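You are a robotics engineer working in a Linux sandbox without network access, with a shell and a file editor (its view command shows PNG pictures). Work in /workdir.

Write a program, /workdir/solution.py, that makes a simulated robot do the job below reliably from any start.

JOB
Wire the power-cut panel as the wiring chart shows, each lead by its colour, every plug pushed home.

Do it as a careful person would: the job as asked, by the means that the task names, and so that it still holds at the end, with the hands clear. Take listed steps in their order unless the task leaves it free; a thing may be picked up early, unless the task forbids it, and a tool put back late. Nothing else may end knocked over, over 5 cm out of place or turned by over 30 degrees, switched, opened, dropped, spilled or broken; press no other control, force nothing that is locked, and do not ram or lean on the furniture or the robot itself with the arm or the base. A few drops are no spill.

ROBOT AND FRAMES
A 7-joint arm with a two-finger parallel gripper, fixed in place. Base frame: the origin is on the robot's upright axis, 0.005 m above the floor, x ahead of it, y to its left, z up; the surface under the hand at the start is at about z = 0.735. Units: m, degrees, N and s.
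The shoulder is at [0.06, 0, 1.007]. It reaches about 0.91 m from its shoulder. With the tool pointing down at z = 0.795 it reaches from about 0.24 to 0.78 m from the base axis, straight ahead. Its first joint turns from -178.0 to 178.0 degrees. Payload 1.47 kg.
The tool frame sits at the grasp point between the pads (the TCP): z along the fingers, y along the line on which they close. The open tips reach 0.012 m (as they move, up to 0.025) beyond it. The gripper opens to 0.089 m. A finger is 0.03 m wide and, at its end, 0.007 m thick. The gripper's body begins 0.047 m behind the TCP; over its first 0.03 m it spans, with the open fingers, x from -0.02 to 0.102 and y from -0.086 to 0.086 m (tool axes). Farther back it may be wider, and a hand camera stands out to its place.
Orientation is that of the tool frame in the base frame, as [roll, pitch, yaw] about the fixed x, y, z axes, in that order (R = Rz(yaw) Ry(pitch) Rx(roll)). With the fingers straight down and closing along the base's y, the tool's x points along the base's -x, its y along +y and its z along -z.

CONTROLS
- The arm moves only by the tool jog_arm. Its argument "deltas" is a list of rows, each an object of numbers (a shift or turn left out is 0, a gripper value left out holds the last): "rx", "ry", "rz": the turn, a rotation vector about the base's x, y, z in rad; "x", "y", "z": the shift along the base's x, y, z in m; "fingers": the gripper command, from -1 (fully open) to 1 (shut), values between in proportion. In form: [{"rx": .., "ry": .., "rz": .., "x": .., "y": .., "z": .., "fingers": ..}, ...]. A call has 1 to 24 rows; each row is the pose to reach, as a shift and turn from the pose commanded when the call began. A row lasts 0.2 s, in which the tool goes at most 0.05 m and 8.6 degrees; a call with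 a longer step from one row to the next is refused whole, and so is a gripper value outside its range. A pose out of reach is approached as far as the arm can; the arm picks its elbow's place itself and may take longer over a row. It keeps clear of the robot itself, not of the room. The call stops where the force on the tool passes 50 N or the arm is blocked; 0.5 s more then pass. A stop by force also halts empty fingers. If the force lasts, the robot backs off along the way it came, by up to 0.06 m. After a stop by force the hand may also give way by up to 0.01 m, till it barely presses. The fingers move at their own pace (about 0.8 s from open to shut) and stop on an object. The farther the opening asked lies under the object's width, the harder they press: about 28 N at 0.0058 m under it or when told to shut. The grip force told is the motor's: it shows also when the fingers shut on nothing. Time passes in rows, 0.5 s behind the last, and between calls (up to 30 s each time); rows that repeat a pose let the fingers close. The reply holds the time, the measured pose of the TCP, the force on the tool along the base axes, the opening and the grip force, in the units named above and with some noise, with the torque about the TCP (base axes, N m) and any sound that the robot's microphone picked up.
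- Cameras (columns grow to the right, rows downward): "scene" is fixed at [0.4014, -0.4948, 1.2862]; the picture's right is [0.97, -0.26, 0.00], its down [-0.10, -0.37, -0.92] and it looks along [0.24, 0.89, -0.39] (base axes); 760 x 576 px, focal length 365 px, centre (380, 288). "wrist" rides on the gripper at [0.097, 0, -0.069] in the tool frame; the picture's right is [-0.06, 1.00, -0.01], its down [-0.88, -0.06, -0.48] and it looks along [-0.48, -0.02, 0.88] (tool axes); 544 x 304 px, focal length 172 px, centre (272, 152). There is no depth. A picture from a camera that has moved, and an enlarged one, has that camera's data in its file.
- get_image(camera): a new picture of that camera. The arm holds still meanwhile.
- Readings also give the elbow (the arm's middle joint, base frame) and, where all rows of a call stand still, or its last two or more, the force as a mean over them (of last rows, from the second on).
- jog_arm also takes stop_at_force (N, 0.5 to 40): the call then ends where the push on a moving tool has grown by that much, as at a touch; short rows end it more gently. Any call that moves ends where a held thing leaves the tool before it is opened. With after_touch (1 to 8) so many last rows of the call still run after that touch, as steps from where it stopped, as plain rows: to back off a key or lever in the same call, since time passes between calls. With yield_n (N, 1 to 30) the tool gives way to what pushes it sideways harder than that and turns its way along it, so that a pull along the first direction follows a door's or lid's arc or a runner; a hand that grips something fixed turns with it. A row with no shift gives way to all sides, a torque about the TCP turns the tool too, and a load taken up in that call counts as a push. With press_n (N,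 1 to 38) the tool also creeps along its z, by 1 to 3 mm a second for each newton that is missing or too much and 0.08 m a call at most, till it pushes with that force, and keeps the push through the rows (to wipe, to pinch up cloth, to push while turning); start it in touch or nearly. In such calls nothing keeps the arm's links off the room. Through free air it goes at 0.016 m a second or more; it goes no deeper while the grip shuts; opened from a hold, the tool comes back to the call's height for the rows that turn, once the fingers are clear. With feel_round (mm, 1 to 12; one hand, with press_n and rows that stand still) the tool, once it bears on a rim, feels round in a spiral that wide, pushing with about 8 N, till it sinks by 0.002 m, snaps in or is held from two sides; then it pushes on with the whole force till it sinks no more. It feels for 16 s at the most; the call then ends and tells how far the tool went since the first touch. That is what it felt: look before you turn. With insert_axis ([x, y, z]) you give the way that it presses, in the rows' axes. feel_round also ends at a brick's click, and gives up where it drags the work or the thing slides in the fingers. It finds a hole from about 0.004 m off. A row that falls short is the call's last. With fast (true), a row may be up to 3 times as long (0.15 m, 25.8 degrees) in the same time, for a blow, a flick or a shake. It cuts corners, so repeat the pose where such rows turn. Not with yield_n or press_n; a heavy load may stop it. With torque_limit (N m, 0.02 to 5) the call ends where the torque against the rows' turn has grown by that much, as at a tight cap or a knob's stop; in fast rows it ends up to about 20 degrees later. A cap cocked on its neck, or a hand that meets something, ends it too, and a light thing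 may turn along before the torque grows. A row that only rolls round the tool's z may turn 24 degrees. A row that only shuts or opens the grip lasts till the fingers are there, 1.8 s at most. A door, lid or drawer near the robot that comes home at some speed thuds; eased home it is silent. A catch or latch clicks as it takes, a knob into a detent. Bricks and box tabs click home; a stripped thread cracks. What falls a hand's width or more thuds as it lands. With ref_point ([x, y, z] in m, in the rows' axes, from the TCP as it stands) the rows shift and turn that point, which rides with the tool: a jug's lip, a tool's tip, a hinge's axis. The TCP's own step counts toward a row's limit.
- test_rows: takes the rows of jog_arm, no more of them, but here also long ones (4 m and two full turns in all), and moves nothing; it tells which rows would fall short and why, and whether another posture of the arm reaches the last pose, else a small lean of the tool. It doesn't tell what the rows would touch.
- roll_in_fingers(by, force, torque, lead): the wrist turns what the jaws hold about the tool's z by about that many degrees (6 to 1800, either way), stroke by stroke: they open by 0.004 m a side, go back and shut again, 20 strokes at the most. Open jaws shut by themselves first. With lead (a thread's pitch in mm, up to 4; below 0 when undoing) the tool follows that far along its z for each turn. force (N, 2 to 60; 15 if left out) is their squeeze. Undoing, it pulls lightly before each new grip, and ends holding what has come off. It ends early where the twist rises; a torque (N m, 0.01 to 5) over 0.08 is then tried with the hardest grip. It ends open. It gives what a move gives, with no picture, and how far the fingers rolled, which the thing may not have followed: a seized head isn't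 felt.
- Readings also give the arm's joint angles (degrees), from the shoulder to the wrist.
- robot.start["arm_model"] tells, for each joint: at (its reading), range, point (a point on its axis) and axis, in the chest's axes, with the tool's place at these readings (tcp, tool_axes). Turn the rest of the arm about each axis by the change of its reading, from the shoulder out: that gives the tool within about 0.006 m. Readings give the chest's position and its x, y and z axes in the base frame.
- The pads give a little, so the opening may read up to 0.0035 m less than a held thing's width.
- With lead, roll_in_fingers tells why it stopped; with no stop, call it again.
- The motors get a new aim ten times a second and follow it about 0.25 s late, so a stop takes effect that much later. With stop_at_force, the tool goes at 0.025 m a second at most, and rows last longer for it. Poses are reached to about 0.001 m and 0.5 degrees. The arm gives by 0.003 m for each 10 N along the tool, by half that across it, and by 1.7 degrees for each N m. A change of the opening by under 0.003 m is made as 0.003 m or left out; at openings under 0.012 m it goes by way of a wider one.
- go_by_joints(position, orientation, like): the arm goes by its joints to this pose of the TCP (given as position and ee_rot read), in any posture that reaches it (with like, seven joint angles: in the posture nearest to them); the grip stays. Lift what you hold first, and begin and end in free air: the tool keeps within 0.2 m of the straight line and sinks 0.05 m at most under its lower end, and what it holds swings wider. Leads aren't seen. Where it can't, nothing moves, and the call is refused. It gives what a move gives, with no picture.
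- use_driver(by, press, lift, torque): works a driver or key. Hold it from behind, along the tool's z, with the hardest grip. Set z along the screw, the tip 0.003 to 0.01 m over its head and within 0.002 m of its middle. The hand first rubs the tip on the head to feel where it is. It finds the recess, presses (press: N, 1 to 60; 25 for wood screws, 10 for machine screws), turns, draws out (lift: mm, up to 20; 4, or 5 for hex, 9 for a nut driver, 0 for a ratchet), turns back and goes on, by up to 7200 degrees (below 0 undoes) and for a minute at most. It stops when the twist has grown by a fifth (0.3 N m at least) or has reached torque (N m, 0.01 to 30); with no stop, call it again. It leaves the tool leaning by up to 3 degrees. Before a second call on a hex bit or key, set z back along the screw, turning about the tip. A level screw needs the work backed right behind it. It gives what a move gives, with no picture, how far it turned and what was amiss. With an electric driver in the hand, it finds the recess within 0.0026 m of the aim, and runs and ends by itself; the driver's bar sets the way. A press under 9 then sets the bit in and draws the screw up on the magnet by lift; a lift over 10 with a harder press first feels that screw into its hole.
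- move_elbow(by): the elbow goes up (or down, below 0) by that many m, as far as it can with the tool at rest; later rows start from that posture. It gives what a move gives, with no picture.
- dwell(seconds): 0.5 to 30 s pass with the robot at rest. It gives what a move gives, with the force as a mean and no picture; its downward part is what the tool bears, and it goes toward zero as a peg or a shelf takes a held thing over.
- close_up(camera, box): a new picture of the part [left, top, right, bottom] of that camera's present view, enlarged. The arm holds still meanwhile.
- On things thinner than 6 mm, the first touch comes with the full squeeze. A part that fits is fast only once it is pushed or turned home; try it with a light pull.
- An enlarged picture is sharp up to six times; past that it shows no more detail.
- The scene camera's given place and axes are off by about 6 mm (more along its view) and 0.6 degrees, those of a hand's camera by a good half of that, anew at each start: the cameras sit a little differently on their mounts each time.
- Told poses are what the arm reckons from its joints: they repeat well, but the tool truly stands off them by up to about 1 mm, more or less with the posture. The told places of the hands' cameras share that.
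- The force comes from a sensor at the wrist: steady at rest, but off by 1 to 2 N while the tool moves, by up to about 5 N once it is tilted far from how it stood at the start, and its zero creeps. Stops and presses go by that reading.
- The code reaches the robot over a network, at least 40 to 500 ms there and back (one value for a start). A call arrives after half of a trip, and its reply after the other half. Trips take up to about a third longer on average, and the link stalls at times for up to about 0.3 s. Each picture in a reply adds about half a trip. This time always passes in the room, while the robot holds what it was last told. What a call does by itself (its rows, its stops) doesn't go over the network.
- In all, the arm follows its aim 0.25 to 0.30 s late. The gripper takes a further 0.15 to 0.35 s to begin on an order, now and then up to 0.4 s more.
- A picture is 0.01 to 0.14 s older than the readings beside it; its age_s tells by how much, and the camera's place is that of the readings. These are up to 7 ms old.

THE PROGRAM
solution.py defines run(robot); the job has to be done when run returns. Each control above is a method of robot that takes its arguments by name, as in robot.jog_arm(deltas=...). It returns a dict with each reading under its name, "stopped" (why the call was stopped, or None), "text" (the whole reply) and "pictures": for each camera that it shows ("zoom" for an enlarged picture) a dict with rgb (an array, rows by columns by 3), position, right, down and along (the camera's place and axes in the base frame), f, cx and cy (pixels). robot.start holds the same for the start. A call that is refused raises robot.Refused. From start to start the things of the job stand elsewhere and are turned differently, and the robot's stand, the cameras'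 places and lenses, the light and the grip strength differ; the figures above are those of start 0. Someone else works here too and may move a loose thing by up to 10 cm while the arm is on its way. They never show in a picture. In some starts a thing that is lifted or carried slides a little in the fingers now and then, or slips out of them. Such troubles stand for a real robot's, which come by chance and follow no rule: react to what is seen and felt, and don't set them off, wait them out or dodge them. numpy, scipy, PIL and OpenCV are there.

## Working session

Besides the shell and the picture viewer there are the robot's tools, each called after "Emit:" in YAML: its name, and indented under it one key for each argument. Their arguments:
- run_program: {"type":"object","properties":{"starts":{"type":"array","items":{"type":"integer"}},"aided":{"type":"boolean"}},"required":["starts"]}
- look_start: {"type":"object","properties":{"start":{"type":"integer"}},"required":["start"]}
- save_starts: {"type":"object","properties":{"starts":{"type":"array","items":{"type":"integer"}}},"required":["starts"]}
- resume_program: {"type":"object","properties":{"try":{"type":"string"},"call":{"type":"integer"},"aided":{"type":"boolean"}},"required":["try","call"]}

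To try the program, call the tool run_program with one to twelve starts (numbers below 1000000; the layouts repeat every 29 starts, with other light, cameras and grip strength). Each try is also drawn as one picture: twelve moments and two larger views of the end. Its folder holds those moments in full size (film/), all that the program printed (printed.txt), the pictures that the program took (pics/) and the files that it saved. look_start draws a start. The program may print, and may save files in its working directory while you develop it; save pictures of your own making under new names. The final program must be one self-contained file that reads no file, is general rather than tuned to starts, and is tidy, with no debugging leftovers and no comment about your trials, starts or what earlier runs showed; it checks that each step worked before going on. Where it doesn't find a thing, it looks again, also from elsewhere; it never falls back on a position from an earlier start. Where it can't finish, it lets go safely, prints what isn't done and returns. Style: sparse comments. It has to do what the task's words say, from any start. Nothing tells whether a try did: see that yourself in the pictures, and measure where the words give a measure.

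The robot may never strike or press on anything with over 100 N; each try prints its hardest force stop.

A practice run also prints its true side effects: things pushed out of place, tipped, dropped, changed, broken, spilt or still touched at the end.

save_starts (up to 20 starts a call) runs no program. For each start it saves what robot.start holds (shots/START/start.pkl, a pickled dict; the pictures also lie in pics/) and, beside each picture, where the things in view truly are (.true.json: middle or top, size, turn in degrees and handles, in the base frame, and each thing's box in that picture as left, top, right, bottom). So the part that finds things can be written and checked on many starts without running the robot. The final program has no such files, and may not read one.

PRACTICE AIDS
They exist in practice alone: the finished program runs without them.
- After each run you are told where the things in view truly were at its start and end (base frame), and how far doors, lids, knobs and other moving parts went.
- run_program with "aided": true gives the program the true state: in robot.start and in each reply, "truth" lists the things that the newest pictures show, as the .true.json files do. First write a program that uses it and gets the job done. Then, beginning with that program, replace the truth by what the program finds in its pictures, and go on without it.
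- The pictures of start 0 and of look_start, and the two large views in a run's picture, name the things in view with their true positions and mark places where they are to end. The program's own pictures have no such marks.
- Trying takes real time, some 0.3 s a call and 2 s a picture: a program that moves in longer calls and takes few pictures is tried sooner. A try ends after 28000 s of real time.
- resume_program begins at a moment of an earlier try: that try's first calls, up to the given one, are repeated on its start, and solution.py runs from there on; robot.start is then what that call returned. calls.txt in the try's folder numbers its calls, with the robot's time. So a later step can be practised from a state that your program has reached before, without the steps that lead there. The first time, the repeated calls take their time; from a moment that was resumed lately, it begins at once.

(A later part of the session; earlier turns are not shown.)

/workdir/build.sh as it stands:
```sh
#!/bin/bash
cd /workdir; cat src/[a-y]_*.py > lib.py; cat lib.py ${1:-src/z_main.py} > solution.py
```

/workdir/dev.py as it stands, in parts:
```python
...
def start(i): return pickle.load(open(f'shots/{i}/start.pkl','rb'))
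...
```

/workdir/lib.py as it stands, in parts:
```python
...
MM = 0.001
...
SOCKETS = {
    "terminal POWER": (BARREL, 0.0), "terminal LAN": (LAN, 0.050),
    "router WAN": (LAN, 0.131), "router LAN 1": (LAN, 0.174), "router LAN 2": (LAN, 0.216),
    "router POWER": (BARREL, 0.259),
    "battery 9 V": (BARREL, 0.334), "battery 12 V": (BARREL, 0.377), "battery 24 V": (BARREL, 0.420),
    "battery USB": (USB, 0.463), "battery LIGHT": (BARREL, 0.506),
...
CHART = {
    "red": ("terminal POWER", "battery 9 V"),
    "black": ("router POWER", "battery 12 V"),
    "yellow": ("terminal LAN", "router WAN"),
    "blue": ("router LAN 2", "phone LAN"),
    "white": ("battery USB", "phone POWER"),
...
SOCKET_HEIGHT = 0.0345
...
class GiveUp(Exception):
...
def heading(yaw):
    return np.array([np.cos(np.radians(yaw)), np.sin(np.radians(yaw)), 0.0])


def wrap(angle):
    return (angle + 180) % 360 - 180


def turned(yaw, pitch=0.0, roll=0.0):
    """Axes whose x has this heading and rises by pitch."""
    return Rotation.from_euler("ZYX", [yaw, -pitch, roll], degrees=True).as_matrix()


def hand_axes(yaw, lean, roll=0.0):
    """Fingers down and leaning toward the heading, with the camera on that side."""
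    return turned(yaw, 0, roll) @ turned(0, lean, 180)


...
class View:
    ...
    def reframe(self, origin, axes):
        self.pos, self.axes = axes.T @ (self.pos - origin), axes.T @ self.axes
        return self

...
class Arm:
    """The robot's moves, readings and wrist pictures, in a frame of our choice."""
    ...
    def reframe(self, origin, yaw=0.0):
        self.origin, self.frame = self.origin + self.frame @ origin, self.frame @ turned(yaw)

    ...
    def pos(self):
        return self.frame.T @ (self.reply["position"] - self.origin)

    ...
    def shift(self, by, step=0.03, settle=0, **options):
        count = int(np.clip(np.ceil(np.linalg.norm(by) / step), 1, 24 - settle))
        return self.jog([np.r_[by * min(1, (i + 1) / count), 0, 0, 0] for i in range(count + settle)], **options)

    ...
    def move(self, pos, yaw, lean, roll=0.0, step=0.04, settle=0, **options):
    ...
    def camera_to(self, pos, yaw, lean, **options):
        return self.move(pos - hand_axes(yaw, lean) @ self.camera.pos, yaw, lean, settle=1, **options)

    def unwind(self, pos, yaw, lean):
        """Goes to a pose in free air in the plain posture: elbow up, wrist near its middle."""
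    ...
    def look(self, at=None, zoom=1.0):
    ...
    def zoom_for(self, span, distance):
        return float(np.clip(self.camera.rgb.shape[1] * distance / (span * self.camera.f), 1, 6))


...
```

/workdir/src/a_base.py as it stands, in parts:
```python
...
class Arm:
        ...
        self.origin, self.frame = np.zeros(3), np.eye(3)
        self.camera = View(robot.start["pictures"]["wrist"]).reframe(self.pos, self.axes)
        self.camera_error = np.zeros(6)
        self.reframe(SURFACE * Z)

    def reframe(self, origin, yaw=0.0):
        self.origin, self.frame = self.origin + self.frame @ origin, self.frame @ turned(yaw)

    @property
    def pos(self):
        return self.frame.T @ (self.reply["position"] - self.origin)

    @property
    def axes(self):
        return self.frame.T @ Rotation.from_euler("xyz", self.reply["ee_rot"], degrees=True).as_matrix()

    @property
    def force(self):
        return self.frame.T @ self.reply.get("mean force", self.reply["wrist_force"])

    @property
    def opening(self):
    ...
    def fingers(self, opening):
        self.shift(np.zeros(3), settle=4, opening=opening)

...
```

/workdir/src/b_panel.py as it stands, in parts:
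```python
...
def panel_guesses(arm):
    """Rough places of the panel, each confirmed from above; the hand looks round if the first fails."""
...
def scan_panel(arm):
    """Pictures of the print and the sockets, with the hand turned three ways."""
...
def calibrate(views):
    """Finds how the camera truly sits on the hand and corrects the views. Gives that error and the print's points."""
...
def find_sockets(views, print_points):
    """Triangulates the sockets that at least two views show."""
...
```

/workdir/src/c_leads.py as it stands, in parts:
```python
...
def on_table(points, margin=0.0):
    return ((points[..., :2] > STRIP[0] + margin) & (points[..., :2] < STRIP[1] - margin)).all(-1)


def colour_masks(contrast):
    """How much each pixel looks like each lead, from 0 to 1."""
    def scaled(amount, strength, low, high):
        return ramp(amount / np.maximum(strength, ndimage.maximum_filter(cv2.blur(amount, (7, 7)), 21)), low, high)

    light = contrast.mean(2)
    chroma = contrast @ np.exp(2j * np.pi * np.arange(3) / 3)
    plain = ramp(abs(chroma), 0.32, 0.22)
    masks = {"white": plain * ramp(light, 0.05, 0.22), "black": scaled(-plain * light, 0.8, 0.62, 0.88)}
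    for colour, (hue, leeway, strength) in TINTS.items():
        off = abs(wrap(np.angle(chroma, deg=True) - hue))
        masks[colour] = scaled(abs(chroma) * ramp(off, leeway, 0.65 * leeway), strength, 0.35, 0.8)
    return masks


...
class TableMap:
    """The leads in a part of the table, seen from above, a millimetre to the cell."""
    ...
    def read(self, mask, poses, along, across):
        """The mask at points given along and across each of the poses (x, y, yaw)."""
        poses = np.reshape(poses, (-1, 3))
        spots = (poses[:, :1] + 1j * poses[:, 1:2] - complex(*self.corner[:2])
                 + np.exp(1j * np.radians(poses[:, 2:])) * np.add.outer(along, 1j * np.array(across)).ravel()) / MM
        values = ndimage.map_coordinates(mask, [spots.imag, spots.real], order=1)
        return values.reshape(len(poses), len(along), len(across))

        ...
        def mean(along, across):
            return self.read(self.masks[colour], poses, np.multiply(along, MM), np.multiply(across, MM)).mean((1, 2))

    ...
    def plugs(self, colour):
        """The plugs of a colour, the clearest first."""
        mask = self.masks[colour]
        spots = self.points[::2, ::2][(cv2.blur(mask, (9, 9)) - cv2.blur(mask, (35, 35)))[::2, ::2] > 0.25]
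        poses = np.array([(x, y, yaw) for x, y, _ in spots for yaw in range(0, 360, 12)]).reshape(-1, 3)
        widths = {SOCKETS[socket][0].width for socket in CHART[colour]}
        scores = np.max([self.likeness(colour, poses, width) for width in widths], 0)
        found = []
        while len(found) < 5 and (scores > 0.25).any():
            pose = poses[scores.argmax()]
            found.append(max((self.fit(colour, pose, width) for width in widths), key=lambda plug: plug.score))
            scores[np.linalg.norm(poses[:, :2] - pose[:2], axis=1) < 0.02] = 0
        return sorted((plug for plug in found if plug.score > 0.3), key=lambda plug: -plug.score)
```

View /workdir/pics/m1.png

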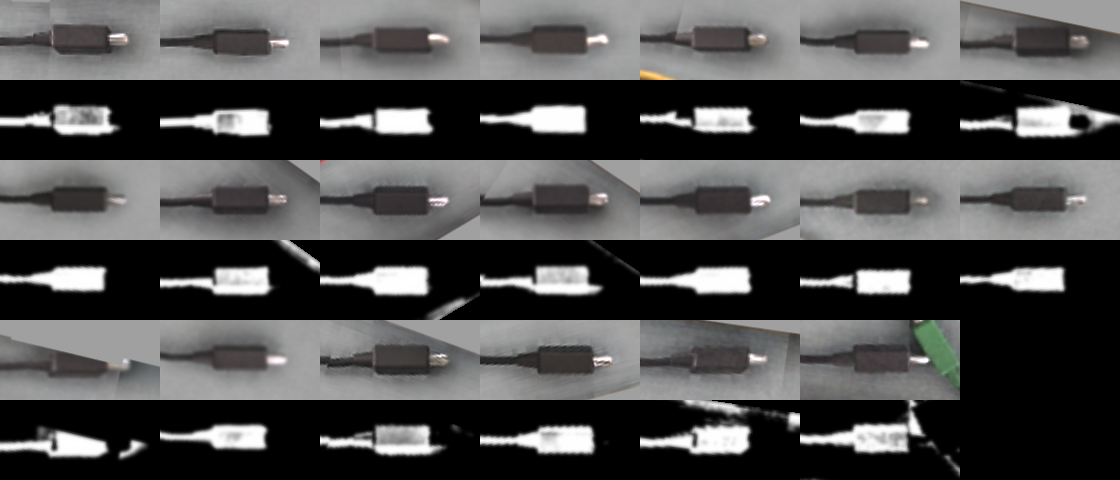

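```bash
cd /workdir && sed -i 's/0.8, 0.62, 0.88/0.85, 0.58, 0.82/; s/plug.score > 0.3)/plug.score > 0.45)/' src/c_leads.py && cat >> src/b_panel.py <<'EOF'
def fit_row(found):
    """All sockets on the straight row through those found: its origin, its yaw, and their places from there."""
    nominal = np.array([[1, SOCKETS[name][1]] for name in found])
    places = np.array(list(found.values()))
    line = least_squares(lambda u: (nominal @ u.reshape(2, 3) - places).ravel(),
                         np.linalg.lstsq(nominal, places, rcond=None)[0].ravel(), loss="cauchy", f_scale=0.3 * MM)
    origin, along = line.x.reshape(2, 3)
    yaw = np.degrees(np.arctan2(along[1], along[0]))
    sockets = {}
    for name, (_, x) in SOCKETS.items():
        sockets[name] = x * along @ turned(yaw)
        off = (found.get(name, origin + x * along) - origin) @ turned(yaw) - sockets[name]
        if np.linalg.norm(off[1:]) < MM:
            sockets[name] += off[0] * X
    return origin, yaw, sockets


def locate_panel(arm):
    """Puts the arm in the panel's frame and gives the places of the sockets."""
    for origin, yaw in panel_guesses(arm):
        room = arm.origin, arm.frame
        arm.reframe(origin, yaw)
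        views = scan_panel(arm)
        error, print_points = calibrate(views)
        found = {} if error is None else find_sockets(views, print_points)
        if len(found) > len(SOCKETS) / 2:
            origin, yaw, sockets = fit_row(found)
            arm.camera_error = error
            arm.reframe(origin - SOCKET_HEIGHT * Z, yaw)
            return {name: place + SOCKET_HEIGHT * Z for name, place in sockets.items()}
        arm.shift(0.15 * Z)
        arm.origin, arm.frame = room
    raise GiveUp("the panel was not found")


EOF
cat > src/d_hand.py <<'EOF'
# ---------------------------------------------------------------- room for the hand

Grip = namedtuple("Grip", "pos yaw lean opening")
HEEL = np.array([-0.015, 0, 0.025])
LEANS = (8, 14, 20, 26, 32)


def grip_at(spot, yaw, lean, opening):
    """The hand over a spot, with the heel of the fingertips at the spot's height and their toe 12 mm ahead."""
    heel = spot + (0.012 - 0.03 * np.cos(np.radians(lean))) * heading(yaw)
    return Grip(heel - hand_axes(yaw, lean) @ HEEL, yaw, lean, opening)


EOF
cat > src/z_exp1.py <<'EOF'
import pickle
np.set_printoptions(precision=1, suppress=True)
def survey(arm):
    views = []
    for x in np.linspace(0.0, 0.78, 5)[::1 if arm.pos[0] < 0.35 else -1]:
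        arm.camera_to(np.array([x, -0.11, 0.33]), 0, 18, opening=0.02)
        views.append(arm.look(np.array([x, -0.11, 0]), arm.zoom_for(0.5, 0.33)))
    return TableMap(views, (-0.12, -0.25), (0.91, 0.0))
def closer(arm, plug):
    arm.camera_to(plug.pos + 0.22 * Z, 90, 18)
    view = arm.look(plug.pos, arm.zoom_for(0.26, 0.22))
    m = TableMap([view], plug.pos - 0.08, plug.pos + 0.08)
    return m.plugs(plug.colour)[0]
def tplugs(arm, colour):
    out = []
    for t in arm.robot.get_image(camera='wrist')['truth']:
        if t['name'] == colour + ' plug':
            y = t['yaw'] + 90 - np.degrees(np.arctan2(arm.frame[1, 0], arm.frame[0, 0]))
            c = arm.frame.T @ (np.array(t['centre']) - arm.origin) + heading(y) * (0.048 - t['size'][2]) / 2
            out.append((c * 1000, round(wrap(y)), t['tilt'], t['foot_top_z']))
    return out
def show(arm, tag=''):
    print(tag, arm.pos * 1000, arm.angles, 'F', arm.force, 'o %.1f' % (arm.opening * 1000), arm.reply['stopped'], 'elbow %.2f' % arm.reply['elbow'][2], [l for l in arm.reply['text'].split('\n') if l.startswith('heard')])
def run(robot):
    arm = Arm(robot)
    sockets = locate_panel(arm)
    arm.shift(0.1 * Z)
    arm.unwind(np.array([0.55, -0.15, 0.25]), 45, 18)
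    m = survey(arm)
    free = ndimage.distance_transform_edt((sum(m.masks.values()) < 0.3) & on_table(m.points, 0.01))
    spot = m.points.reshape(-1, 3)[(np.minimum(free, 26) - 10 * abs(m.points[..., 0] - 0.33)).argmax()] * [1, 1, 0]
    g = grip_at(spot, 90, 8, 0.012)
    arm.move(g.pos + 0.1 * Z, 90, 8, opening=0.013); arm.move(g.pos + 0.008 * Z, 90, 8, settle=2)
    arm.shift(-0.016 * Z, step=0.0007, stop_at_force=2); show(arm, 'touch')
    arm.shift(0 * Z, settle=2); show(arm, 'still')
    arm.shift(-0.001 * Z, settle=2); show(arm, 'down')
    arm.shift(-0.001 * Z, settle=2); show(arm, 'down')
    arm.shift(0 * Z, settle=2); show(arm, 'still')
    arm.shift(0.1 * Z)
    for colour in CHART:
        for p in m.plugs(colour)[:len(CHART[colour])]:
            if p.pos[1] > -0.05 and p.pos[0] < 0.65:
                q = closer(arm, p); print(p, q, tplugs(arm, colour), sep='\n')
                at = q.pos + (0.025 + 0.012) * Z; at[1] = min(at[1], -0.022)
                arm.move(at + 0.07 * Z, 90, 0, opening=0.0); arm.move(at + 0.008 * Z, 90, 0, settle=1)
                arm.shift(-0.014 * Z, step=0.001, stop_at_force=2); show(arm, 'on plug')
                for i in range(3):
                    arm.shift(-0.02 * Y, step=0.005, press_n=4); show(arm, 'drag')
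                arm.shift(0.08 * Z)
                q = closer(arm, q._replace(pos=q.pos - 0.03 * Y)); print(q, tplugs(arm, colour))
EOF
./build.sh src/z_exp1.py
```

```text
(no output)
```

Emit:
run_program:
  starts: [0,2,3]
  aided: true

```text
start 0: the program ran to its end; ended at 120 s after 89 calls; force stops 0; side effects: none; picture: runs/010_start0/film.png
truly, at the start (base frame, m): red lead middle [0.22, 0.38, 0.737]; red plug middle [0.02, 0.503, 0.741], turned 79.0 degrees; red plug middle [0.413, 0.236, 0.741], turned -96.0 degrees; black lead middle [0.228, 0.505, 0.738]; black plug middle [0.121, 0.615, 0.741], turned 24.0 degrees; black plug middle [0.376, 0.454, 0.741], turned -101.0 degrees; yellow lead middle [0.149, 0.528, 0.738]; yellow plug middle [0.011, 0.586, 0.741], turned 75.0 degrees; yellow plug middle [0.272, 0.442, 0.741], turned -113.0 degrees; blue lead middle [0.44, 0.307, 0.738]; blue plug middle [0.156, 0.449, 0.742], turned 63.0 degrees; blue plug middle [0.682, 0.119, 0.741], turned -157.0 degrees; white lead middle [0.527, 0.295, 0.739]; white plug middle [0.416, 0.345, 0.74], turned 39.0 degrees; white plug middle [0.655, 0.258, 0.742], turned -107.0 degrees; green lead middle [0.617, 0.277, 0.739]
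truly, at the end (base frame, m): red lead middle [0.22, 0.38, 0.737]; red plug middle [0.02, 0.503, 0.741], turned 79.0 degrees; red plug middle [0.413, 0.236, 0.741], turned -96.0 degrees; black lead middle [0.221, 0.492, 0.738]; black plug middle [0.093, 0.59, 0.741], turned 48.0 degrees; black plug middle [0.361, 0.411, 0.741], turned -120.0 degrees; yellow lead middle [0.148, 0.526, 0.738]; yellow plug middle [0.011, 0.586, 0.741], turned 74.0 degrees; yellow plug middle [0.272, 0.441, 0.741], turned -112.0 degrees; blue lead middle [0.44, 0.307, 0.738]; blue plug middle [0.156, 0.449, 0.742], turned 63.0 degrees; blue plug middle [0.682, 0.119, 0.741], turned -157.0 degrees; white lead middle [0.526, 0.293, 0.739]; white plug middle [0.414, 0.341, 0.74], turned 40.0 degrees; white plug middle [0.655, 0.258, 0.742], turned -107.0 degrees; green lead middle [0.616, 0.274, 0.739]
 as far along as the tool got elbow 1.22 []
drag [359.  -43.7  37.7] [89.9  0.4 -0. ] F [0.6 2.3 5.2] o 0.0 None elbow 1.23 []
drag [358.8 -64.6  37.7] [89.8  0.3  0. ] F [0.2 2.3 4.1] o 0.0 None elbow 1.24 []
drag [358.3 -85.1  37.6] [89.8  0.3  0. ] F [0.1 1.9 4. ] o 0.0 None elbow 1.25 []
Plug(colour='black', pos=array([ 0.4, -0.1,  0. ]), yaw=np.float64(7.5), width=0.012, score=np.float64(0.8451389481227529)) [(array([ 51.4, -25.3,   6.7]), 151, 90, [0.735, 0.747]), (array([361.8, -69.9,   6.7]), 8, 90, [0.735, 0.747])]
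Plug(colour='black', pos=array([ 0.1, -0. ,  0. ]), yaw=np.float64(145.5), width=0.012, score=np.float64(0.6037058654319674))
Plug(colour='black', pos=array([ 0.1, -0. ,  0. ]), yaw=np.float64(153.0), width=0.012, score=np.float64(0.7513305849576021))
[(array([ 51.4, -25.3,   6.7]), 151, 90, [0.735, 0.747]), (array([361.8, -69.9,   6.7]), 8, 90, [0.735, 0.747])]
on plug [ 50.4 -24.4  37.6] [90.   0.1 -0.1] F [-0.2 -0.1  0.4] o 0.0 stopped in row 10: the force on the tool changed by as much as was asked; the commanded pose now lies on the row's line, as far along as the tool got elbow 1.16 []
drag [ 49.8 -42.4  37.6] [89.9  0.5  0. ] F [0.2 2.  4.2] o 0.0 None elbow 1.18 []
drag [ 50.  -63.   37.5] [90.   0.5  0. ] F [-0.4  2.3  4.5] o 0.0 None elbow 1.19 []
drag [ 48.6 -86.2  38. ] [90.1  0.3 -0.1] F [-0.4 -1.6  5.2] o 0.0 None elbow 1.20 []
Plug(colour='black', pos=array([ 0. , -0.1,  0. ]), yaw=np.float64(171.0), width=0.012, score=np.float64(0.8239950903947894)) [(array([ 46.6, -62.7,   6.7]), 170, 90, [0.735, 0.747]), (array([368.7, -71.5,   6.7]), 2, 90, [0.735, 0.747])]
Plug(colour='green', pos=array([ 0.5, -0. ,  0. ]), yaw=np.float64(164.25), width=0.012, score=np.float64(0.7710173357695588))
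Plug(colour='green', pos=array([ 0.5, -0. ,  0. ]), yaw=np.float64(165.0), width=0.012, score=np.float64(0.8438005902763586))
[]
on plug [469.6 -21.5  37.7] [90.   0.3  0. ] F [ 0.1 -0.1  0.4] o 0.0 stopped in row 9: the force on the tool changed by as much as was asked; the commanded pose now lies on the row's line, as far along as the tool got elbow 1.21 []
drag [469.2 -39.7  38.5] [90.1  0.8 -0.1] F [-1.6  1.2  6.2] o 0.0 None elbow 1.22 []
drag [470.1 -61.6  33. ] [90.   0.3 -0.1] F [-0.2  0.3 -0.2] o 0.0 None elbow 1.23 []
drag [470.3 -81.9  26.2] [89.9  0.3 -0.1] F [-0.2 -0.1  0. ] o 0.0 None elbow 1.24 []
Plug(colour='green', pos=array([ 0.5, -0. ,  0. ]), yaw=np.float64(162.75), width=0.012, score=np.float64(0.8677631341686944)) []

start 2: the program ran to its end; ended at 105 s after 76 calls; force stops 1, the hardest at 50 N; side effects: none; picture: runs/010_start2/film.png
truly, at the start (base frame, m): red lead middle [0.419, 0.216, 0.738]; red plug middle [0.207, 0.36, 0.742], turned 77.0 degrees; red plug middle [0.599, 0.022, 0.742], turned -137.0 degrees; black lead middle [0.402, 0.339, 0.738]; black plug middle [0.285, 0.451, 0.742], turned 46.0 degrees; black plug middle [0.519, 0.227, 0.742], turned -134.0 degrees; yellow lead middle [0.373, 0.393, 0.74]; yellow plug middle [0.288, 0.505, 0.742], turned 76.0 degrees; yellow plug middle [0.428, 0.251, 0.742], turned -154.0 degrees; blue lead middle [0.556, 0.021, 0.738]; blue plug middle [0.338, 0.243, 0.742], turned 35.0 degrees; blue plug middle [0.797, -0.147, 0.742], turned -90.0 degrees; white lead middle [0.612, 0.017, 0.739]; white plug middle [0.522, 0.118, 0.741], turned 49.0 degrees; white plug middle [0.691, -0.094, 0.742], turned -137.0 degrees; green lead middle [0.679, 0.015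, 0.74]
truly, at the end (base frame, m): red lead middle [0.419, 0.216, 0.738]; red plug middle [0.207, 0.36, 0.742], turned 77.0 degrees; red plug middle [0.599, 0.022, 0.742], turned -137.0 degrees; black lead middle [0.398, 0.336, 0.738]; black plug middle [0.285, 0.451, 0.742], turned 46.0 degrees; black plug middle [0.503, 0.213, 0.742], turned -141.0 degrees; yellow lead middle [0.359, 0.387, 0.74]; yellow plug middle [0.253, 0.487, 0.742], turned 77.0 degrees; yellow plug middle [0.428, 0.25, 0.742], turned -158.0 degrees; blue lead middle [0.556, 0.021, 0.738]; blue plug middle [0.338, 0.243, 0.742], turned 35.0 degrees; blue plug middle [0.797, -0.147, 0.742], turned -90.0 degrees; white lead middle [0.612, 0.017, 0.739]; white plug middle [0.522, 0.118, 0.741], turned 49.0 degrees; white plug middle [0.691, -0.094, 0.742], turned -137.0 degrees; green lead middle [0.679, 0.015, 0.74]
9.3 -142.3   26.9] [89.9  8.  -0.1] F [-0.3 -1.9  5.2] o 12.5 None elbow 1.29 []
still [ 329.3 -142.3   26.9] [89.9  8.  -0.1] F [-0.3 -1.9  5.2] o 12.5 None elbow 1.29 []
Plug(colour='black', pos=array([ 0.4, -0. ,  0. ]), yaw=np.float64(5.25), width=0.012, score=np.float64(0.8448625003593866))
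Plug(colour='black', pos=array([ 0.4, -0. ,  0. ]), yaw=np.float64(5.25), width=0.012, score=np.float64(0.8124051718418922))
[(array([ 55. , -65.6,   6.2]), -175, 90, [0.736, 0.748]), (array([377.7, -37.8,   6.2]), 5, 90, [0.736, 0.748])]
on plug [377.1 -36.7  36.3] [89.8  0.2  0. ] F [ 0.3 -0.1 -0.2] o 0.0 stopped in row 11: the force on the tool changed by as much as was asked; the commanded pose now lies on the row's line, as far along as the tool got elbow 1.25 []
drag [376.1 -55.4  36.3] [89.9  0.7  0. ] F [-0.1  1.7  5. ] o 0.0 None elbow 1.26 []
drag [376.2 -57.8  36.2] [89.9  0.5 -0. ] F [ 0.5 -0.6  1.3] o 0.0 stopped in row 3: the force on the tool passed its limit at 50 N (the readings are from after the stop); the commanded pose is now the measured one elbow 1.26 []
drag [376.1 -74.8  37.1] [90.   1.1  0. ] F [-0.8  1.1  6.5] o 0.0 None elbow 1.27 []
Plug(colour='black', pos=array([ 0.4, -0.1,  0. ]), yaw=np.float64(-2.25), width=0.012, score=np.float64(0.8517490651997612)) [(array([ 55. , -65.6,   6.2]), -175, 90, [0.736, 0.748]), (array([377.7, -59.1,   6.2]), -2, 90, [0.736, 0.748])]
Plug(colour='yellow', pos=array([ 0., -0.,  0.]), yaw=np.float64(213.0), width=0.015, score=np.float64(0.67871679946877))
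Plug(colour='yellow', pos=array([ 0., -0.,  0.]), yaw=np.float64(208.5), width=0.015, score=np.float64(0.8459289116395503))
[(array([ 14. , -25.1,   6.2]), -150, 89, [0.736, 0.749]), (array([298.2, -89.9,   6.2]), -16, 90, [0.736, 0.749])]
on plug [ 14.1 -25.5  37.2] [89.7 -0.1 -0.1] F [ 0.7 -0.3  0.7] o 0.0 stopped in row 11: the force on the tool changed by as much as was asked; the commanded pose now lies on the row's line, as far along as the tool got elbow 1.22 []
drag [ 14.6 -44.3  37.2] [89.7  0.2 -0.1] F [0.3 1.6 3.6] o 0.0 None elbow 1.23 []
drag [ 14.2 -64.7  37.4] [89.7  0.3 -0. ] F [0.7 1.7 3.6] o 0.0 None elbow 1.24 []
drag [ 14.2 -86.   37.1] [89.8  0.2 -0. ] F [0.2 0.1 5.4] o 0.0 None elbow 1.25 []
Plug(colour='yellow', pos=array([ 0. , -0.1,  0. ]), yaw=np.float64(216.0), width=0.015, score=np.float64(0.9087809795598523)) [(array([  8. , -65. ,   6.2]), -144, 89, [0.736, 0.749]), (array([298.9, -90.5,   6.2]), -19, 90, [0.736, 0.749])]

start 3: the program ran to its end; ended at 85 s after 63 calls; force stops 0; side effects: none; picture: runs/010_start3/film.png
truly, at the start (base frame, m): red lead middle [0.533, 0.129, 0.751]; red plug middle [0.385, 0.351, 0.755], turned 32.0 degrees; red plug middle [0.676, -0.092, 0.755], turned -129.0 degrees; black lead middle [0.487, 0.274, 0.751]; black plug middle [0.396, 0.405, 0.755], turned 22.0 degrees; black plug middle [0.578, 0.152, 0.755], turned -176.0 degrees; yellow lead middle [0.416, 0.318, 0.751]; yellow plug middle [0.328, 0.443, 0.755], turned 35.0 degrees; yellow plug middle [0.504, 0.192, 0.755], turned -144.0 degrees; blue lead middle [0.503, 0.097, 0.751]; blue plug middle [0.317, 0.334, 0.755], turned 50.0 degrees; blue plug middle [0.686, -0.147, 0.755], turned -128.0 degrees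; white lead middle [0.786, -0.067, 0.753]; white plug middle [0.725, 0.054, 0.754], turned 29.0 degrees; white plug middle [0.859, -0.181, 0.755], turned -137.0 degrees; green lead middle [0.785, -0.057, 0.753]
truly, at the end (base frame, m): red lead middle [0.533, 0.129, 0.751]; red plug middle [0.385, 0.351, 0.755], turned 32.0 degrees; red plug middle [0.676, -0.092, 0.755], turned -129.0 degrees; black lead middle [0.487, 0.274, 0.751]; black plug middle [0.396, 0.405, 0.755], turned 22.0 degrees; black plug middle [0.578, 0.152, 0.755], turned -176.0 degrees; yellow lead middle [0.416, 0.318, 0.751]; yellow plug middle [0.328, 0.443, 0.755], turned 35.0 degrees; yellow plug middle [0.504, 0.192, 0.755], turned -144.0 degrees; blue lead middle [0.503, 0.097, 0.751]; blue plug middle [0.317, 0.334, 0.755], turned 50.0 degrees; blue plug middle [0.686, -0.147, 0.755], turned -128.0 degrees; white lead middle [0.78, -0.074, 0.755]; white plug middle [0.702, 0.038, 0.759], turned 37.0 degrees; white plug middle [0.854, -0.189, 0.757], turned -142.0 degrees; green lead middle [0.779, -0.05, 0.753]
touch [ 296.9 -170.2   28.9] [89.9  8.  -0.3] F [ 0.1 -0.2  0.6] o 12.9 stopped in row 11: the force on the tool changed by as much as was asked; the commanded pose now lies on the row's line, as far along as the tool got elbow 1.29 []
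still [ 296.9 -170.2   28.9] [89.9  8.  -0.3] F [ 0.1 -0.   0.4] o 12.9 None elbow 1.29 []
down [ 297.  -170.1   28.9] [89.9  8.  -0.2] F [-0.  -0.5  2.7] o 12.9 None elbow 1.29 []
down [ 297.  -170.1   28.8] [89.9  7.9 -0.2] F [-0.2 -1.5  5.2] o 12.9 None elbow 1.29 []
still [ 297.  -170.1   28.8] [89.9  7.9 -0.2] F [-0.2 -1.5  5.2] o 12.9 None elbow 1.29 []
Plug(colour='white', pos=array([ 0.5, -0. ,  0. ]), yaw=np.float64(171.75), width=0.017, score=np.float64(0.8766781090234291))
Plug(colour='white', pos=array([ 0.5, -0. ,  0. ]), yaw=np.float64(171.75), width=0.017, score=np.float64(0.8897389497601964))
[(array([538.8, -17.7,   7. ]), 172, 89, [0.749, 0.759]), (array([807.8, -50.1,   8. ]), 6, 90, [0.749, 0.761])]
on plug [541.1 -21.4  36.5] [90.1  0.1  0.1] F [ 0.2 -0.3  0.5] o 0.0 stopped in row 10: the force on the tool changed by as much as was asked; the commanded pose now lies on the row's line, as far along as the tool got elbow 1.15 []
drag [540.9 -39.8  36.6] [90.1  0.5  0. ] F [-0.   2.1  4. ] o 0.0 None elbow 1.16 []
drag [541.7 -60.7  37.2] [90.1  0.5 -0.1] F [-0.4  0.9  6.6] o 0.0 None elbow 1.18 []
drag [540.9 -81.9  33.7] [90.1  0.1  0.1] F [-0.2 -0.4 -0.2] o 0.0 None elbow 1.19 []
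Plug(colour='white', pos=array([ 0.5, -0. ,  0. ]), yaw=np.float64(180.0), width=0.017, score=np.float64(0.8862388779886604)) [(array([537.9, -45.8,  12. ]), -180, 90, [0.749, 0.768]), (array([811.3, -58.9,  10. ]), 1, 90, [0.749, 0.764])]
```

```bash
cd /workdir && cat > src/d_hand.py <<'EOF'
# ---------------------------------------------------------------- room for the hand

Grip = namedtuple("Grip", "pos yaw lean roll opening")
LEANS = (8, 14, 20, 26, 32)


def grip_at(spot, yaw, lean, opening, roll=0.0):
    """The hand over a spot, with its lowest corner at the spot's height and the fingers' toe 12 mm ahead."""
    axes = hand_axes(yaw, lean, roll)
    tips = spot + (0.012 - 0.015 * np.cos(np.radians(lean))) * heading(yaw)
    tips += abs(axes[2]) @ [0.015, opening / 2 + 0.007, 0] * Z
    return Grip(tips - 0.025 * axes[:, 2], 90 + wrap(yaw - 90), lean, roll, opening)


def block(low, high):
    """Points that fill a box."""
    spans = [np.linspace(a, b, int(np.ceil((b - a) / 0.008)) + 1) for a, b in zip(low, high)]
    return np.stack(np.meshgrid(*spans), -1).reshape(-1, 3)


# The board's edge, the faces of the devices, the handset, and the lamp.
PANEL = np.vstack([block((-0.055, -0.002, 0), (0.805, -0.002, 0.015)), block((-0.037, 0, 0.015), (0.285, 0, 0.052)),
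                   block((0.305, 0, 0.015), (0.535, 0, 0.064)), block((0.56, 0, 0.015), (0.68, 0, 0.055)),
                   block((0.56, 0.06, 0.085), (0.68, 0.06, 0.085)), block((0.735, 0.022, 0.09), (0.79, 0.05, 0.12))])


def hand_fits(grip, obstacles, margin=2 * MM):
    ahead, aside, down = ((obstacles - grip.pos) @ hand_axes(*grip[1:4])).T
    up = (0.025 - down) / MM
    side = grip.opening / 2 + MM * np.interp(up, [30, 42, 58, 70], [7, 18, 34, 41])
    front = np.where(up < 68, 0.015, 0.115)
    return not ((up > -1) & (abs(aside) < side + margin) & (ahead > -0.015 - margin) & (ahead < front + margin)).any()


def in_reach(arm, grip):
    shoulder = arm.shoulder - grip.pos
    x, y, z = shoulder @ hand_axes(*grip[1:4])
    outward = np.degrees(np.arctan2(-shoulder[1], -shoulder[0]))
    return np.hypot(z + 0.247, np.hypot(x, y) - 0.076) < 0.632 and abs(grip.yaw - outward) < 160


EOF
python - <<'EOF'
s=open('/workdir/src/a_base.py').read()
s=s.replace('''    @property
    def force(self):''','''    @property
    def shoulder(self):
        return self.frame.T @ (self.reply["chest position"] + np.array(self.robot.start["arm_model"]["point"][0]) - self.origin)

    @property
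    def force(self):''')
open('/workdir/src/a_base.py','w').write(s)
s=open('/workdir/src/c_leads.py').read()
s=s.rstrip('\n')+'''

    def cord(self, colour):
        """Poses along the middle of a cord where it runs straight, and how crowded each is by other leads."""
        mask, length = self.masks[colour], np.arange(-16, 17, 4) * MM
        ridge = cv2.GaussianBlur(mask, None, 1.2) - cv2.GaussianBlur(mask, None, 4)
        spots = self.points[(ridge > 0.2) & (ridge > 0.85 * ndimage.maximum_filter(ridge, 3)) & on_table(self.points)]
        poses = np.array([(x, y, yaw) for x, y, _ in spots for yaw in range(0, 180, 6)]).reshape(-1, 3)
        scores = (self.read(mask, poses, length, [-5 * MM, 0, 5 * MM]).mean(1) @ [-1, 1, -1]).reshape(-1, 30)
        best = poses.reshape(-1, 30, 3)[np.arange(len(scores)), scores.argmax(1)]
        return best[scores.max(1) > 0.55]

    def others(self, colour):
        return cv2.blur(sum(mask for name, mask in self.masks.items() if name != colour), (3, 3))


'''
open('/workdir/src/c_leads.py','w').write(s)
s=open('/workdir/src/z_exp1.py').read()
a=s.index("    arm.shift(0 * Z, settle=2); show(arm, 'still')")
s=s[:a]+'''    arm.reframe((arm.pos[2] - g.pos[2]) * Z)
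    arm.shift(0.1 * Z)
    for colour in CHART:
        for p in m.plugs(colour)[:len(CHART[colour])]:
            if p.pos[1] > -0.035 and p.pos[0] < 0.65:
                q = closer(arm, p); print(colour, q.pos * 1000, q.yaw)
                c = m.cord(colour)
                crowd = m.read(m.others(colour), c, np.arange(-20, 21, 2) * MM, np.arange(-14, 15, 2) * MM).max((1, 2))
                c = c[crowd < 0.45]
                c = c[np.argsort(np.linalg.norm(c[:, :2] - q.pos[:2], axis=1))]
                for x, y, yaw in c:
                    spot = np.array([x, y, 0.0007])
                    if heading(yaw) @ (q.pos - spot) < 0: yaw += 180
                    g = grip_at(spot, yaw, 0, 0.013)
                    if hand_fits(g, PANEL) and in_reach(arm, g): break
                else:
                    print('none'); continue
                print('L', np.linalg.norm(spot - q.pos), spot * 1000, g.yaw)
                arm.move(g.pos + 0.08 * Z, *g[1:4], opening=g.opening); arm.move(g.pos + 0.016 * Z, *g[1:4], settle=1)
                arm.shift(g.pos - arm.pos, step=0.003, stop_at_force=4); arm.fingers(0); show(arm, 'grip')
                arm.shift(0.025 * Z, step=0.01)
                arm.shift(-0.06 * Y - 0.01 * heading(yaw), step=0.01, settle=1); print([t[:3] for t in tplugs(arm, colour)])
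                arm.shift(-0.02 * Z, step=0.01); arm.fingers(0.013)
                arm.shift(0.08 * Z)
                q = closer(arm, q._replace(pos=q.pos - 0.03 * Y)); print('   ->', q.pos * 1000, q.yaw, [t[3] for t in tplugs(arm, colour)])
'''
s=s.replace("arm.reply['stopped'],","str(arm.reply['stopped'])[:50],")
open('/workdir/src/z_exp1.py','w').write(s)
EOF
./build.sh src/z_exp1.py
```

```text
(no output)
```

Emit:
run_program:
  starts: [0,2,3,6]
  aided: true

```text
start 0: the program ran to its end; ended at 133 s after 91 calls; force stops 0; side effects: none; picture: runs/011_start0/film.png
truly, at the start (base frame, m): red lead middle [0.22, 0.38, 0.737]; red plug middle [0.02, 0.503, 0.741], turned 79.0 degrees; red plug middle [0.413, 0.236, 0.741], turned -96.0 degrees; black lead middle [0.228, 0.505, 0.738]; black plug middle [0.121, 0.615, 0.741], turned 24.0 degrees; black plug middle [0.376, 0.454, 0.741], turned -101.0 degrees; yellow lead middle [0.149, 0.528, 0.738]; yellow plug middle [0.011, 0.586, 0.741], turned 75.0 degrees; yellow plug middle [0.272, 0.442, 0.741], turned -113.0 degrees; blue lead middle [0.44, 0.307, 0.738]; blue plug middle [0.156, 0.449, 0.742], turned 63.0 degrees; blue plug middle [0.682, 0.119, 0.741], turned -157.0 degrees; white lead middle [0.527, 0.295, 0.739]; white plug middle [0.416, 0.345, 0.74], turned 39.0 degrees; white plug middle [0.655, 0.258, 0.742], turned -107.0 degrees; green lead middle [0.617, 0.277, 0.739]
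truly, at the end (base frame, m): red lead middle [0.22, 0.38, 0.737]; red plug middle [0.02, 0.503, 0.741], turned 79.0 degrees; red plug middle [0.413, 0.236, 0.741], turned -96.0 degrees; black lead middle [0.21, 0.485, 0.739]; black plug middle [0.12, 0.615, 0.741], turned 27.0 degrees; black plug middle [0.34, 0.399, 0.741], turned -110.0 degrees; yellow lead middle [0.149, 0.528, 0.738]; yellow plug middle [0.011, 0.586, 0.741], turned 75.0 degrees; yellow plug middle [0.272, 0.442, 0.741], turned -112.0 degrees; blue lead middle [0.44, 0.307, 0.738]; blue plug middle [0.156, 0.449, 0.742], turned 63.0 degrees; blue plug middle [0.682, 0.119, 0.741], turned -157.0 degrees; white lead middle [0.526, 0.28, 0.739]; white plug middle [0.42, 0.343, 0.74], turned 35.0 degrees; white plug middle [0.65, 0.234, 0.742], turned -106.0 degrees; green lead middle [0.611, 0.255, 0.74]
touch [ 329.4 -170.    28. ] [89.8  8.  -0.2] F [-0.3 -0.2  0.1] o 12.8 stopped in row 12: the force on the tool changed b elbow 1.29 []
black [358.2 -26.    0. ] 21.0
L 0.048564930762845696 [314.  -46.    0.7] 24.0
grip [311.2 -47.1  26.4] [24.1 -0.1 -0.1] F [-0.   0.1  0.1] o 3.2 None elbow 1.23 []
[(array([ 57.5, -27.4,   5.4]), 149, 90), (array([350.4, -91.2,  24.4]), 23, 80)]
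   -> [358. -92.   0.] 11.25 [[0.735, 0.747], [0.735, 0.747]]
black [ 56.2 -26.    0. ] 150.75
L 0.024810330509688925 [ 76.  -41.    0.7] 150.0
grip [ 78.8 -42.3  36.6] [150.2   0.2   0.1] F [-0.2  0.1  0.1] o 0.0 None elbow 1.18 []
[(array([ 56.1, -27.1,   5.4]), 149, 90), (array([357.3, -92.8,   5.4]), 12, 90)]
   -> [ 55.7 -26.3   0. ] 149.25 [[0.735, 0.747], [0.735, 0.747]]
green [470.   -9.8   0. ] 165.0
L 0.07031751204358704 [536.  -34.    0.7] 156.0
grip [539.8 -35.4  26.3] [156.2  -0.    0.1] F [0.1 0.  0.2] o 2.8 None elbow 1.20 []
[]
   -> [473.2 -68.2   0. ] 164.25 []

start 2: the program ran to its end; ended at 89 s after 61 calls; force stops 0; side effects: none; picture: runs/011_start2/film.png
truly, at the start (base frame, m): red lead middle [0.419, 0.216, 0.738]; red plug middle [0.207, 0.36, 0.742], turned 77.0 degrees; red plug middle [0.599, 0.022, 0.742], turned -137.0 degrees; black lead middle [0.402, 0.339, 0.738]; black plug middle [0.285, 0.451, 0.742], turned 46.0 degrees; black plug middle [0.519, 0.227, 0.742], turned -134.0 degrees; yellow lead middle [0.373, 0.393, 0.74]; yellow plug middle [0.288, 0.505, 0.742], turned 76.0 degrees; yellow plug middle [0.428, 0.251, 0.742], turned -154.0 degrees; blue lead middle [0.556, 0.021, 0.738]; blue plug middle [0.338, 0.243, 0.742], turned 35.0 degrees; blue plug middle [0.797, -0.147, 0.742], turned -90.0 degrees; white lead middle [0.612, 0.017, 0.739]; white plug middle [0.522, 0.118, 0.741], turned 49.0 degrees; white plug middle [0.691, -0.094, 0.742], turned -137.0 degrees; green lead middle [0.679, 0.015, 0.74]
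truly, at the end (base frame, m): red lead middle [0.419, 0.216, 0.738]; red plug middle [0.207, 0.36, 0.742], turned 77.0 degrees; red plug middle [0.599, 0.022, 0.742], turned -137.0 degrees; black lead middle [0.402, 0.339, 0.738]; black plug middle [0.285, 0.451, 0.742], turned 46.0 degrees; black plug middle [0.519, 0.227, 0.742], turned -134.0 degrees; yellow lead middle [0.338, 0.347, 0.741]; yellow plug middle [0.292, 0.491, 0.743], turned 37.0 degrees; yellow plug middle [0.383, 0.2, 0.745], turned -160.0 degrees; blue lead middle [0.556, 0.021, 0.738]; blue plug middle [0.338, 0.243, 0.742], turned 36.0 degrees; blue plug middle [0.797, -0.147, 0.742], turned -90.0 degrees; white lead middle [0.612, 0.017, 0.739]; white plug middle [0.522, 0.118, 0.741], turned 49.0 degrees; white plug middle [0.691, -0.094, 0.742], turned -137.0 degrees; green lead middle [0.679, 0.015, 0.74]
touch [ 329.2 -142.7   27.5] [90.2  8.2 -0.2] F [ 0.2 -0.4  0.6] o 12.9 stopped in row 11: the force on the tool changed b elbow 1.29 []
yellow [ 17.3 -27.5   0. ] 214.5
L 0.22992455827944955 [242.  -76.    0.7] 162.0
grip [244.9 -76.2  25.5] [161.8  -0.    0. ] F [ 0.6 -0.2  0.1] o 3.5 None elbow 1.27 []
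[(array([ 32.6, -35.5,   7. ]), 174, 88), (array([ 305.5, -158.7,   23. ]), -21, 77)]
   -> [ 30.8 -34.    0. ] 175.5 [[0.735, 0.751], [0.735, 0.754]]

start 3: the program ran to its end; ended at 67 s after 48 calls; force stops 0; side effects: none; picture: runs/011_start3/film.png
truly, at the start (base frame, m): red lead middle [0.533, 0.129, 0.751]; red plug middle [0.385, 0.351, 0.755], turned 32.0 degrees; red plug middle [0.676, -0.092, 0.755], turned -129.0 degrees; black lead middle [0.487, 0.274, 0.751]; black plug middle [0.396, 0.405, 0.755], turned 22.0 degrees; black plug middle [0.578, 0.152, 0.755], turned -176.0 degrees; yellow lead middle [0.416, 0.318, 0.751]; yellow plug middle [0.328, 0.443, 0.755], turned 35.0 degrees; yellow plug middle [0.504, 0.192, 0.755], turned -144.0 degrees; blue lead middle [0.503, 0.097, 0.751]; blue plug middle [0.317, 0.334, 0.755], turned 50.0 degrees; blue plug middle [0.686, -0.147, 0.755], turned -128.0 degrees; white lead middle [0.786, -0.067, 0.753]; white plug middle [0.725, 0.054, 0.754], turned 29.0 degrees; white plug middle [0.859, -0.181, 0.755], turned -137.0 degrees; green lead middle [0.785, -0.057, 0.753]
truly, at the end (base frame, m): red lead middle [0.533, 0.129, 0.751]; red plug middle [0.385, 0.351, 0.755], turned 32.0 degrees; red plug middle [0.676, -0.092, 0.755], turned -129.0 degrees; black lead middle [0.487, 0.274, 0.751]; black plug middle [0.396, 0.405, 0.755], turned 22.0 degrees; black plug middle [0.578, 0.152, 0.755], turned -176.0 degrees; yellow lead middle [0.416, 0.318, 0.751]; yellow plug middle [0.328, 0.443, 0.755], turned 35.0 degrees; yellow plug middle [0.504, 0.192, 0.755], turned -144.0 degrees; blue lead middle [0.503, 0.097, 0.751]; blue plug middle [0.317, 0.334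, 0.755], turned 50.0 degrees; blue plug middle [0.686, -0.147, 0.755], turned -128.0 degrees; white lead middle [0.786, -0.067, 0.753]; white plug middle [0.725, 0.054, 0.754], turned 29.0 degrees; white plug middle [0.859, -0.181, 0.755], turned -137.0 degrees; green lead middle [0.785, -0.057, 0.753]
touch [ 297.4 -170.1   29.6] [89.9  8.3 -0.3] F [ 0.  -0.1  0.2] o 13.3 stopped in row 9: the force on the tool changed by elbow 1.29 []
white [541.  -17.7   0. ] 171.75
none

start 6: the program ran to its end; ended at 89 s after 46 calls; force stops 0; side effects: none; picture: runs/011_start6/film.png
truly, at the start (base frame, m): red lead middle [0.436, 0.17, 0.751]; red plug middle [0.294, 0.395, 0.754], turned 32.0 degrees; red plug middle [0.579, -0.055, 0.754], turned -148.0 degrees; black lead middle [0.409, 0.346, 0.751]; black plug middle [0.356, 0.496, 0.754], turned 20.0 degrees; black plug middle [0.473, 0.201, 0.754], turned -162.0 degrees; yellow lead middle [0.343, 0.388, 0.751]; yellow plug middle [0.269, 0.509, 0.755], turned 57.0 degrees; yellow plug middle [0.407, 0.251, 0.755], turned -149.0 degrees; blue lead middle [0.477, 0.024, 0.751]; blue plug middle [0.289, 0.28, 0.755], turned 35.0 degrees; blue plug middle [0.678, -0.209, 0.755], turned -107.0 degrees; white lead middle [0.581, -0.016, 0.751]; white plug middle [0.5, 0.091, 0.753], turned 38.0 degrees; white plug middle [0.629, -0.137, 0.754], turned -180.0 degrees; green lead middle [0.637, -0.019, 0.752]
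truly, at the end (base frame, m): red lead middle [0.436, 0.17, 0.751]; red plug middle [0.294, 0.395, 0.754], turned 32.0 degrees; red plug middle [0.579, -0.055, 0.754], turned -148.0 degrees; black lead middle [0.409, 0.346, 0.751]; black plug middle [0.356, 0.496, 0.754], turned 20.0 degrees; black plug middle [0.473, 0.201, 0.754], turned -162.0 degrees; yellow lead middle [0.343, 0.388, 0.751]; yellow plug middle [0.269, 0.509, 0.755], turned 57.0 degrees; yellow plug middle [0.407, 0.251, 0.755], turned -149.0 degrees; blue lead middle [0.477, 0.024, 0.751]; blue plug middle [0.289, 0.28, 0.755], turned 35.0 degrees; white lead middle [0.581, -0.016, 0.751]; white plug middle [0.5, 0.091, 0.753], turned 38.0 degrees; green lead middle [0.637, -0.019, 0.752]; green plug middle [0.498, 0.122, 0.754], turned 58.0 degrees
touch [ 289.1 -149.    27.8] [90.1  7.9  0.2] F [0.  0.4 0.1] o 12.8 stopped in row 13: the force on the tool changed b elbow 1.30 []
```

```bash
cd /workdir && python - <<'EOF'
s=open('/workdir/src/z_exp1.py').read()
a=s.index("    for colour in CHART:")
s=s[:a]+'''    for x, yaw, ys in ((0.079, 150, (42.3, 42.3)), (0.2, 180, (20, 25, 30, 35, 40, 45)), (0.2, 135, (25, 30, 35, 40)), (0.42, 180, (30, 40, 45, 50)), (0.2, 90, (14, 17, 20))):
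        for y in ys:
            g = np.array([x, -y * MM, 0.03])
            arm.move(g + 0.06 * Z, yaw, 0, opening=0.013, settle=2)
            ok = arm.shift(g - arm.pos, step=0.003, stop_at_force=4)
            print(x, yaw, y, ok, 'tip %.1f' % (arm.pos[2] * 1000 - 25), arm.force, arm.reply['torque'])
            arm.shift(0.06 * Z)
'''
open('/workdir/src/z_exp2.py','w').write(s)
EOF
./build.sh src/z_exp2.py
```

```text
(no output)
```

Emit:
run_program:
  starts: [0]
  aided: true

```text
start 0: the program ran to its end; ended at 208 s after 103 calls; force stops 0; side effects: none; picture: runs/012_start0/film.png
truly, at the start (base frame, m): red lead middle [0.22, 0.38, 0.737]; red plug middle [0.02, 0.503, 0.741], turned 79.0 degrees; red plug middle [0.413, 0.236, 0.741], turned -96.0 degrees; black lead middle [0.228, 0.505, 0.738]; black plug middle [0.121, 0.615, 0.741], turned 24.0 degrees; black plug middle [0.376, 0.454, 0.741], turned -101.0 degrees; yellow lead middle [0.149, 0.528, 0.738]; yellow plug middle [0.011, 0.586, 0.741], turned 75.0 degrees; yellow plug middle [0.272, 0.442, 0.741], turned -113.0 degrees; blue lead middle [0.44, 0.307, 0.738]; blue plug middle [0.156, 0.449, 0.742], turned 63.0 degrees; blue plug middle [0.682, 0.119, 0.741], turned -157.0 degrees; white lead middle [0.527, 0.295, 0.739]; white plug middle [0.416, 0.345, 0.74], turned 39.0 degrees; white plug middle [0.655, 0.258, 0.742], turned -107.0 degrees; green lead middle [0.617, 0.277, 0.739]
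truly, at the end (base frame, m): red lead middle [0.22, 0.38, 0.737]; red plug middle [0.02, 0.503, 0.741], turned 79.0 degrees; red plug middle [0.413, 0.236, 0.741], turned -96.0 degrees; black lead middle [0.228, 0.505, 0.738]; black plug middle [0.121, 0.615, 0.741], turned 25.0 degrees; black plug middle [0.376, 0.454, 0.741], turned -101.0 degrees; yellow lead middle [0.149, 0.528, 0.738]; yellow plug middle [0.011, 0.586, 0.741], turned 75.0 degrees; yellow plug middle [0.272, 0.442, 0.741], turned -113.0 degrees; blue lead middle [0.44, 0.307, 0.738]; blue plug middle [0.156, 0.449, 0.742], turned 63.0 degrees; blue plug middle [0.682, 0.119, 0.741], turned -157.0 degrees; white lead middle [0.527, 0.295, 0.739]; white plug middle [0.416, 0.345, 0.74], turned 39.0 degrees; white plug middle [0.655, 0.258, 0.742], turned -107.0 degrees; green lead middle [0.617, 0.277, 0.739]
touch [ 330.2 -170.1   27.9] [89.9  7.6 -0.1] F [-0.1  0.   0.3] o 12.8 stopped in row 13: the force on the tool changed b elbow 1.28 []
0.079 150 42.3 False tip 12.1 [0.  0.1 0.8] [0.01, 0.02, -0.01]
0.079 150 42.3 False tip 12.0 [-0.2 -0.   0.9] [-0.01, -0.01, 0.0]
0.2 180 20 False tip 44.3 [-0.  -0.4  0.5] [0.02, -0.01, 0.0]
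0.2 180 25 False tip 7.6 [ 0.5 -1.   0.3] [0.05, 0.0, -0.02]
0.2 180 30 True tip 5.3 [ 0.2 -0.2  0.4] [0.04, 0.02, -0.01]
0.2 180 35 True tip 4.8 [0. 0. 0.] [-0.01, 0.0, -0.01]
0.2 180 40 True tip 5.7 [ 0.1 -0.1 -0.2] [0.02, 0.0, -0.01]
0.2 180 45 True tip 5.2 [-0.2 -0.   0. ] [0.0, -0.03, 0.0]
0.2 135 25 False tip 7.3 [-0.  -0.4  0.1] [0.01, -0.02, -0.01]
0.2 135 30 True tip 4.5 [-0.  -0.4  0. ] [0.04, -0.03, 0.0]
0.2 135 35 True tip 4.7 [-0.4  0.   0.1] [-0.02, -0.05, -0.01]
0.2 135 40 True tip 4.8 [-0.2 -0.1  0.4] [-0.01, -0.03, -0.01]
0.42 180 30 False tip 14.4 [ 0.3 -1.   0.3] [0.03, 0.01, 0.0]
0.42 180 40 False tip 6.6 [-0.3 -0.4  0.6] [0.0, -0.04, -0.01]
0.42 180 45 True tip 5.5 [-0.2  0.1  0.7] [0.0, -0.05, -0.01]
0.42 180 50 True tip 4.7 [-0.3 -0.2 -0.2] [-0.01, -0.05, -0.01]
0.2 90 14 False tip 52.3 [0.3 0.2 0.4] [-0.04, 0.03, -0.01]
0.2 90 17 True tip 5.3 [-0.1 -0.2 -0.1] [0.01, -0.02, -0.01]
0.2 90 20 True tip 4.6 [-0.1 -0.3  0.2] [0.03, -0.03, -0.02]
```

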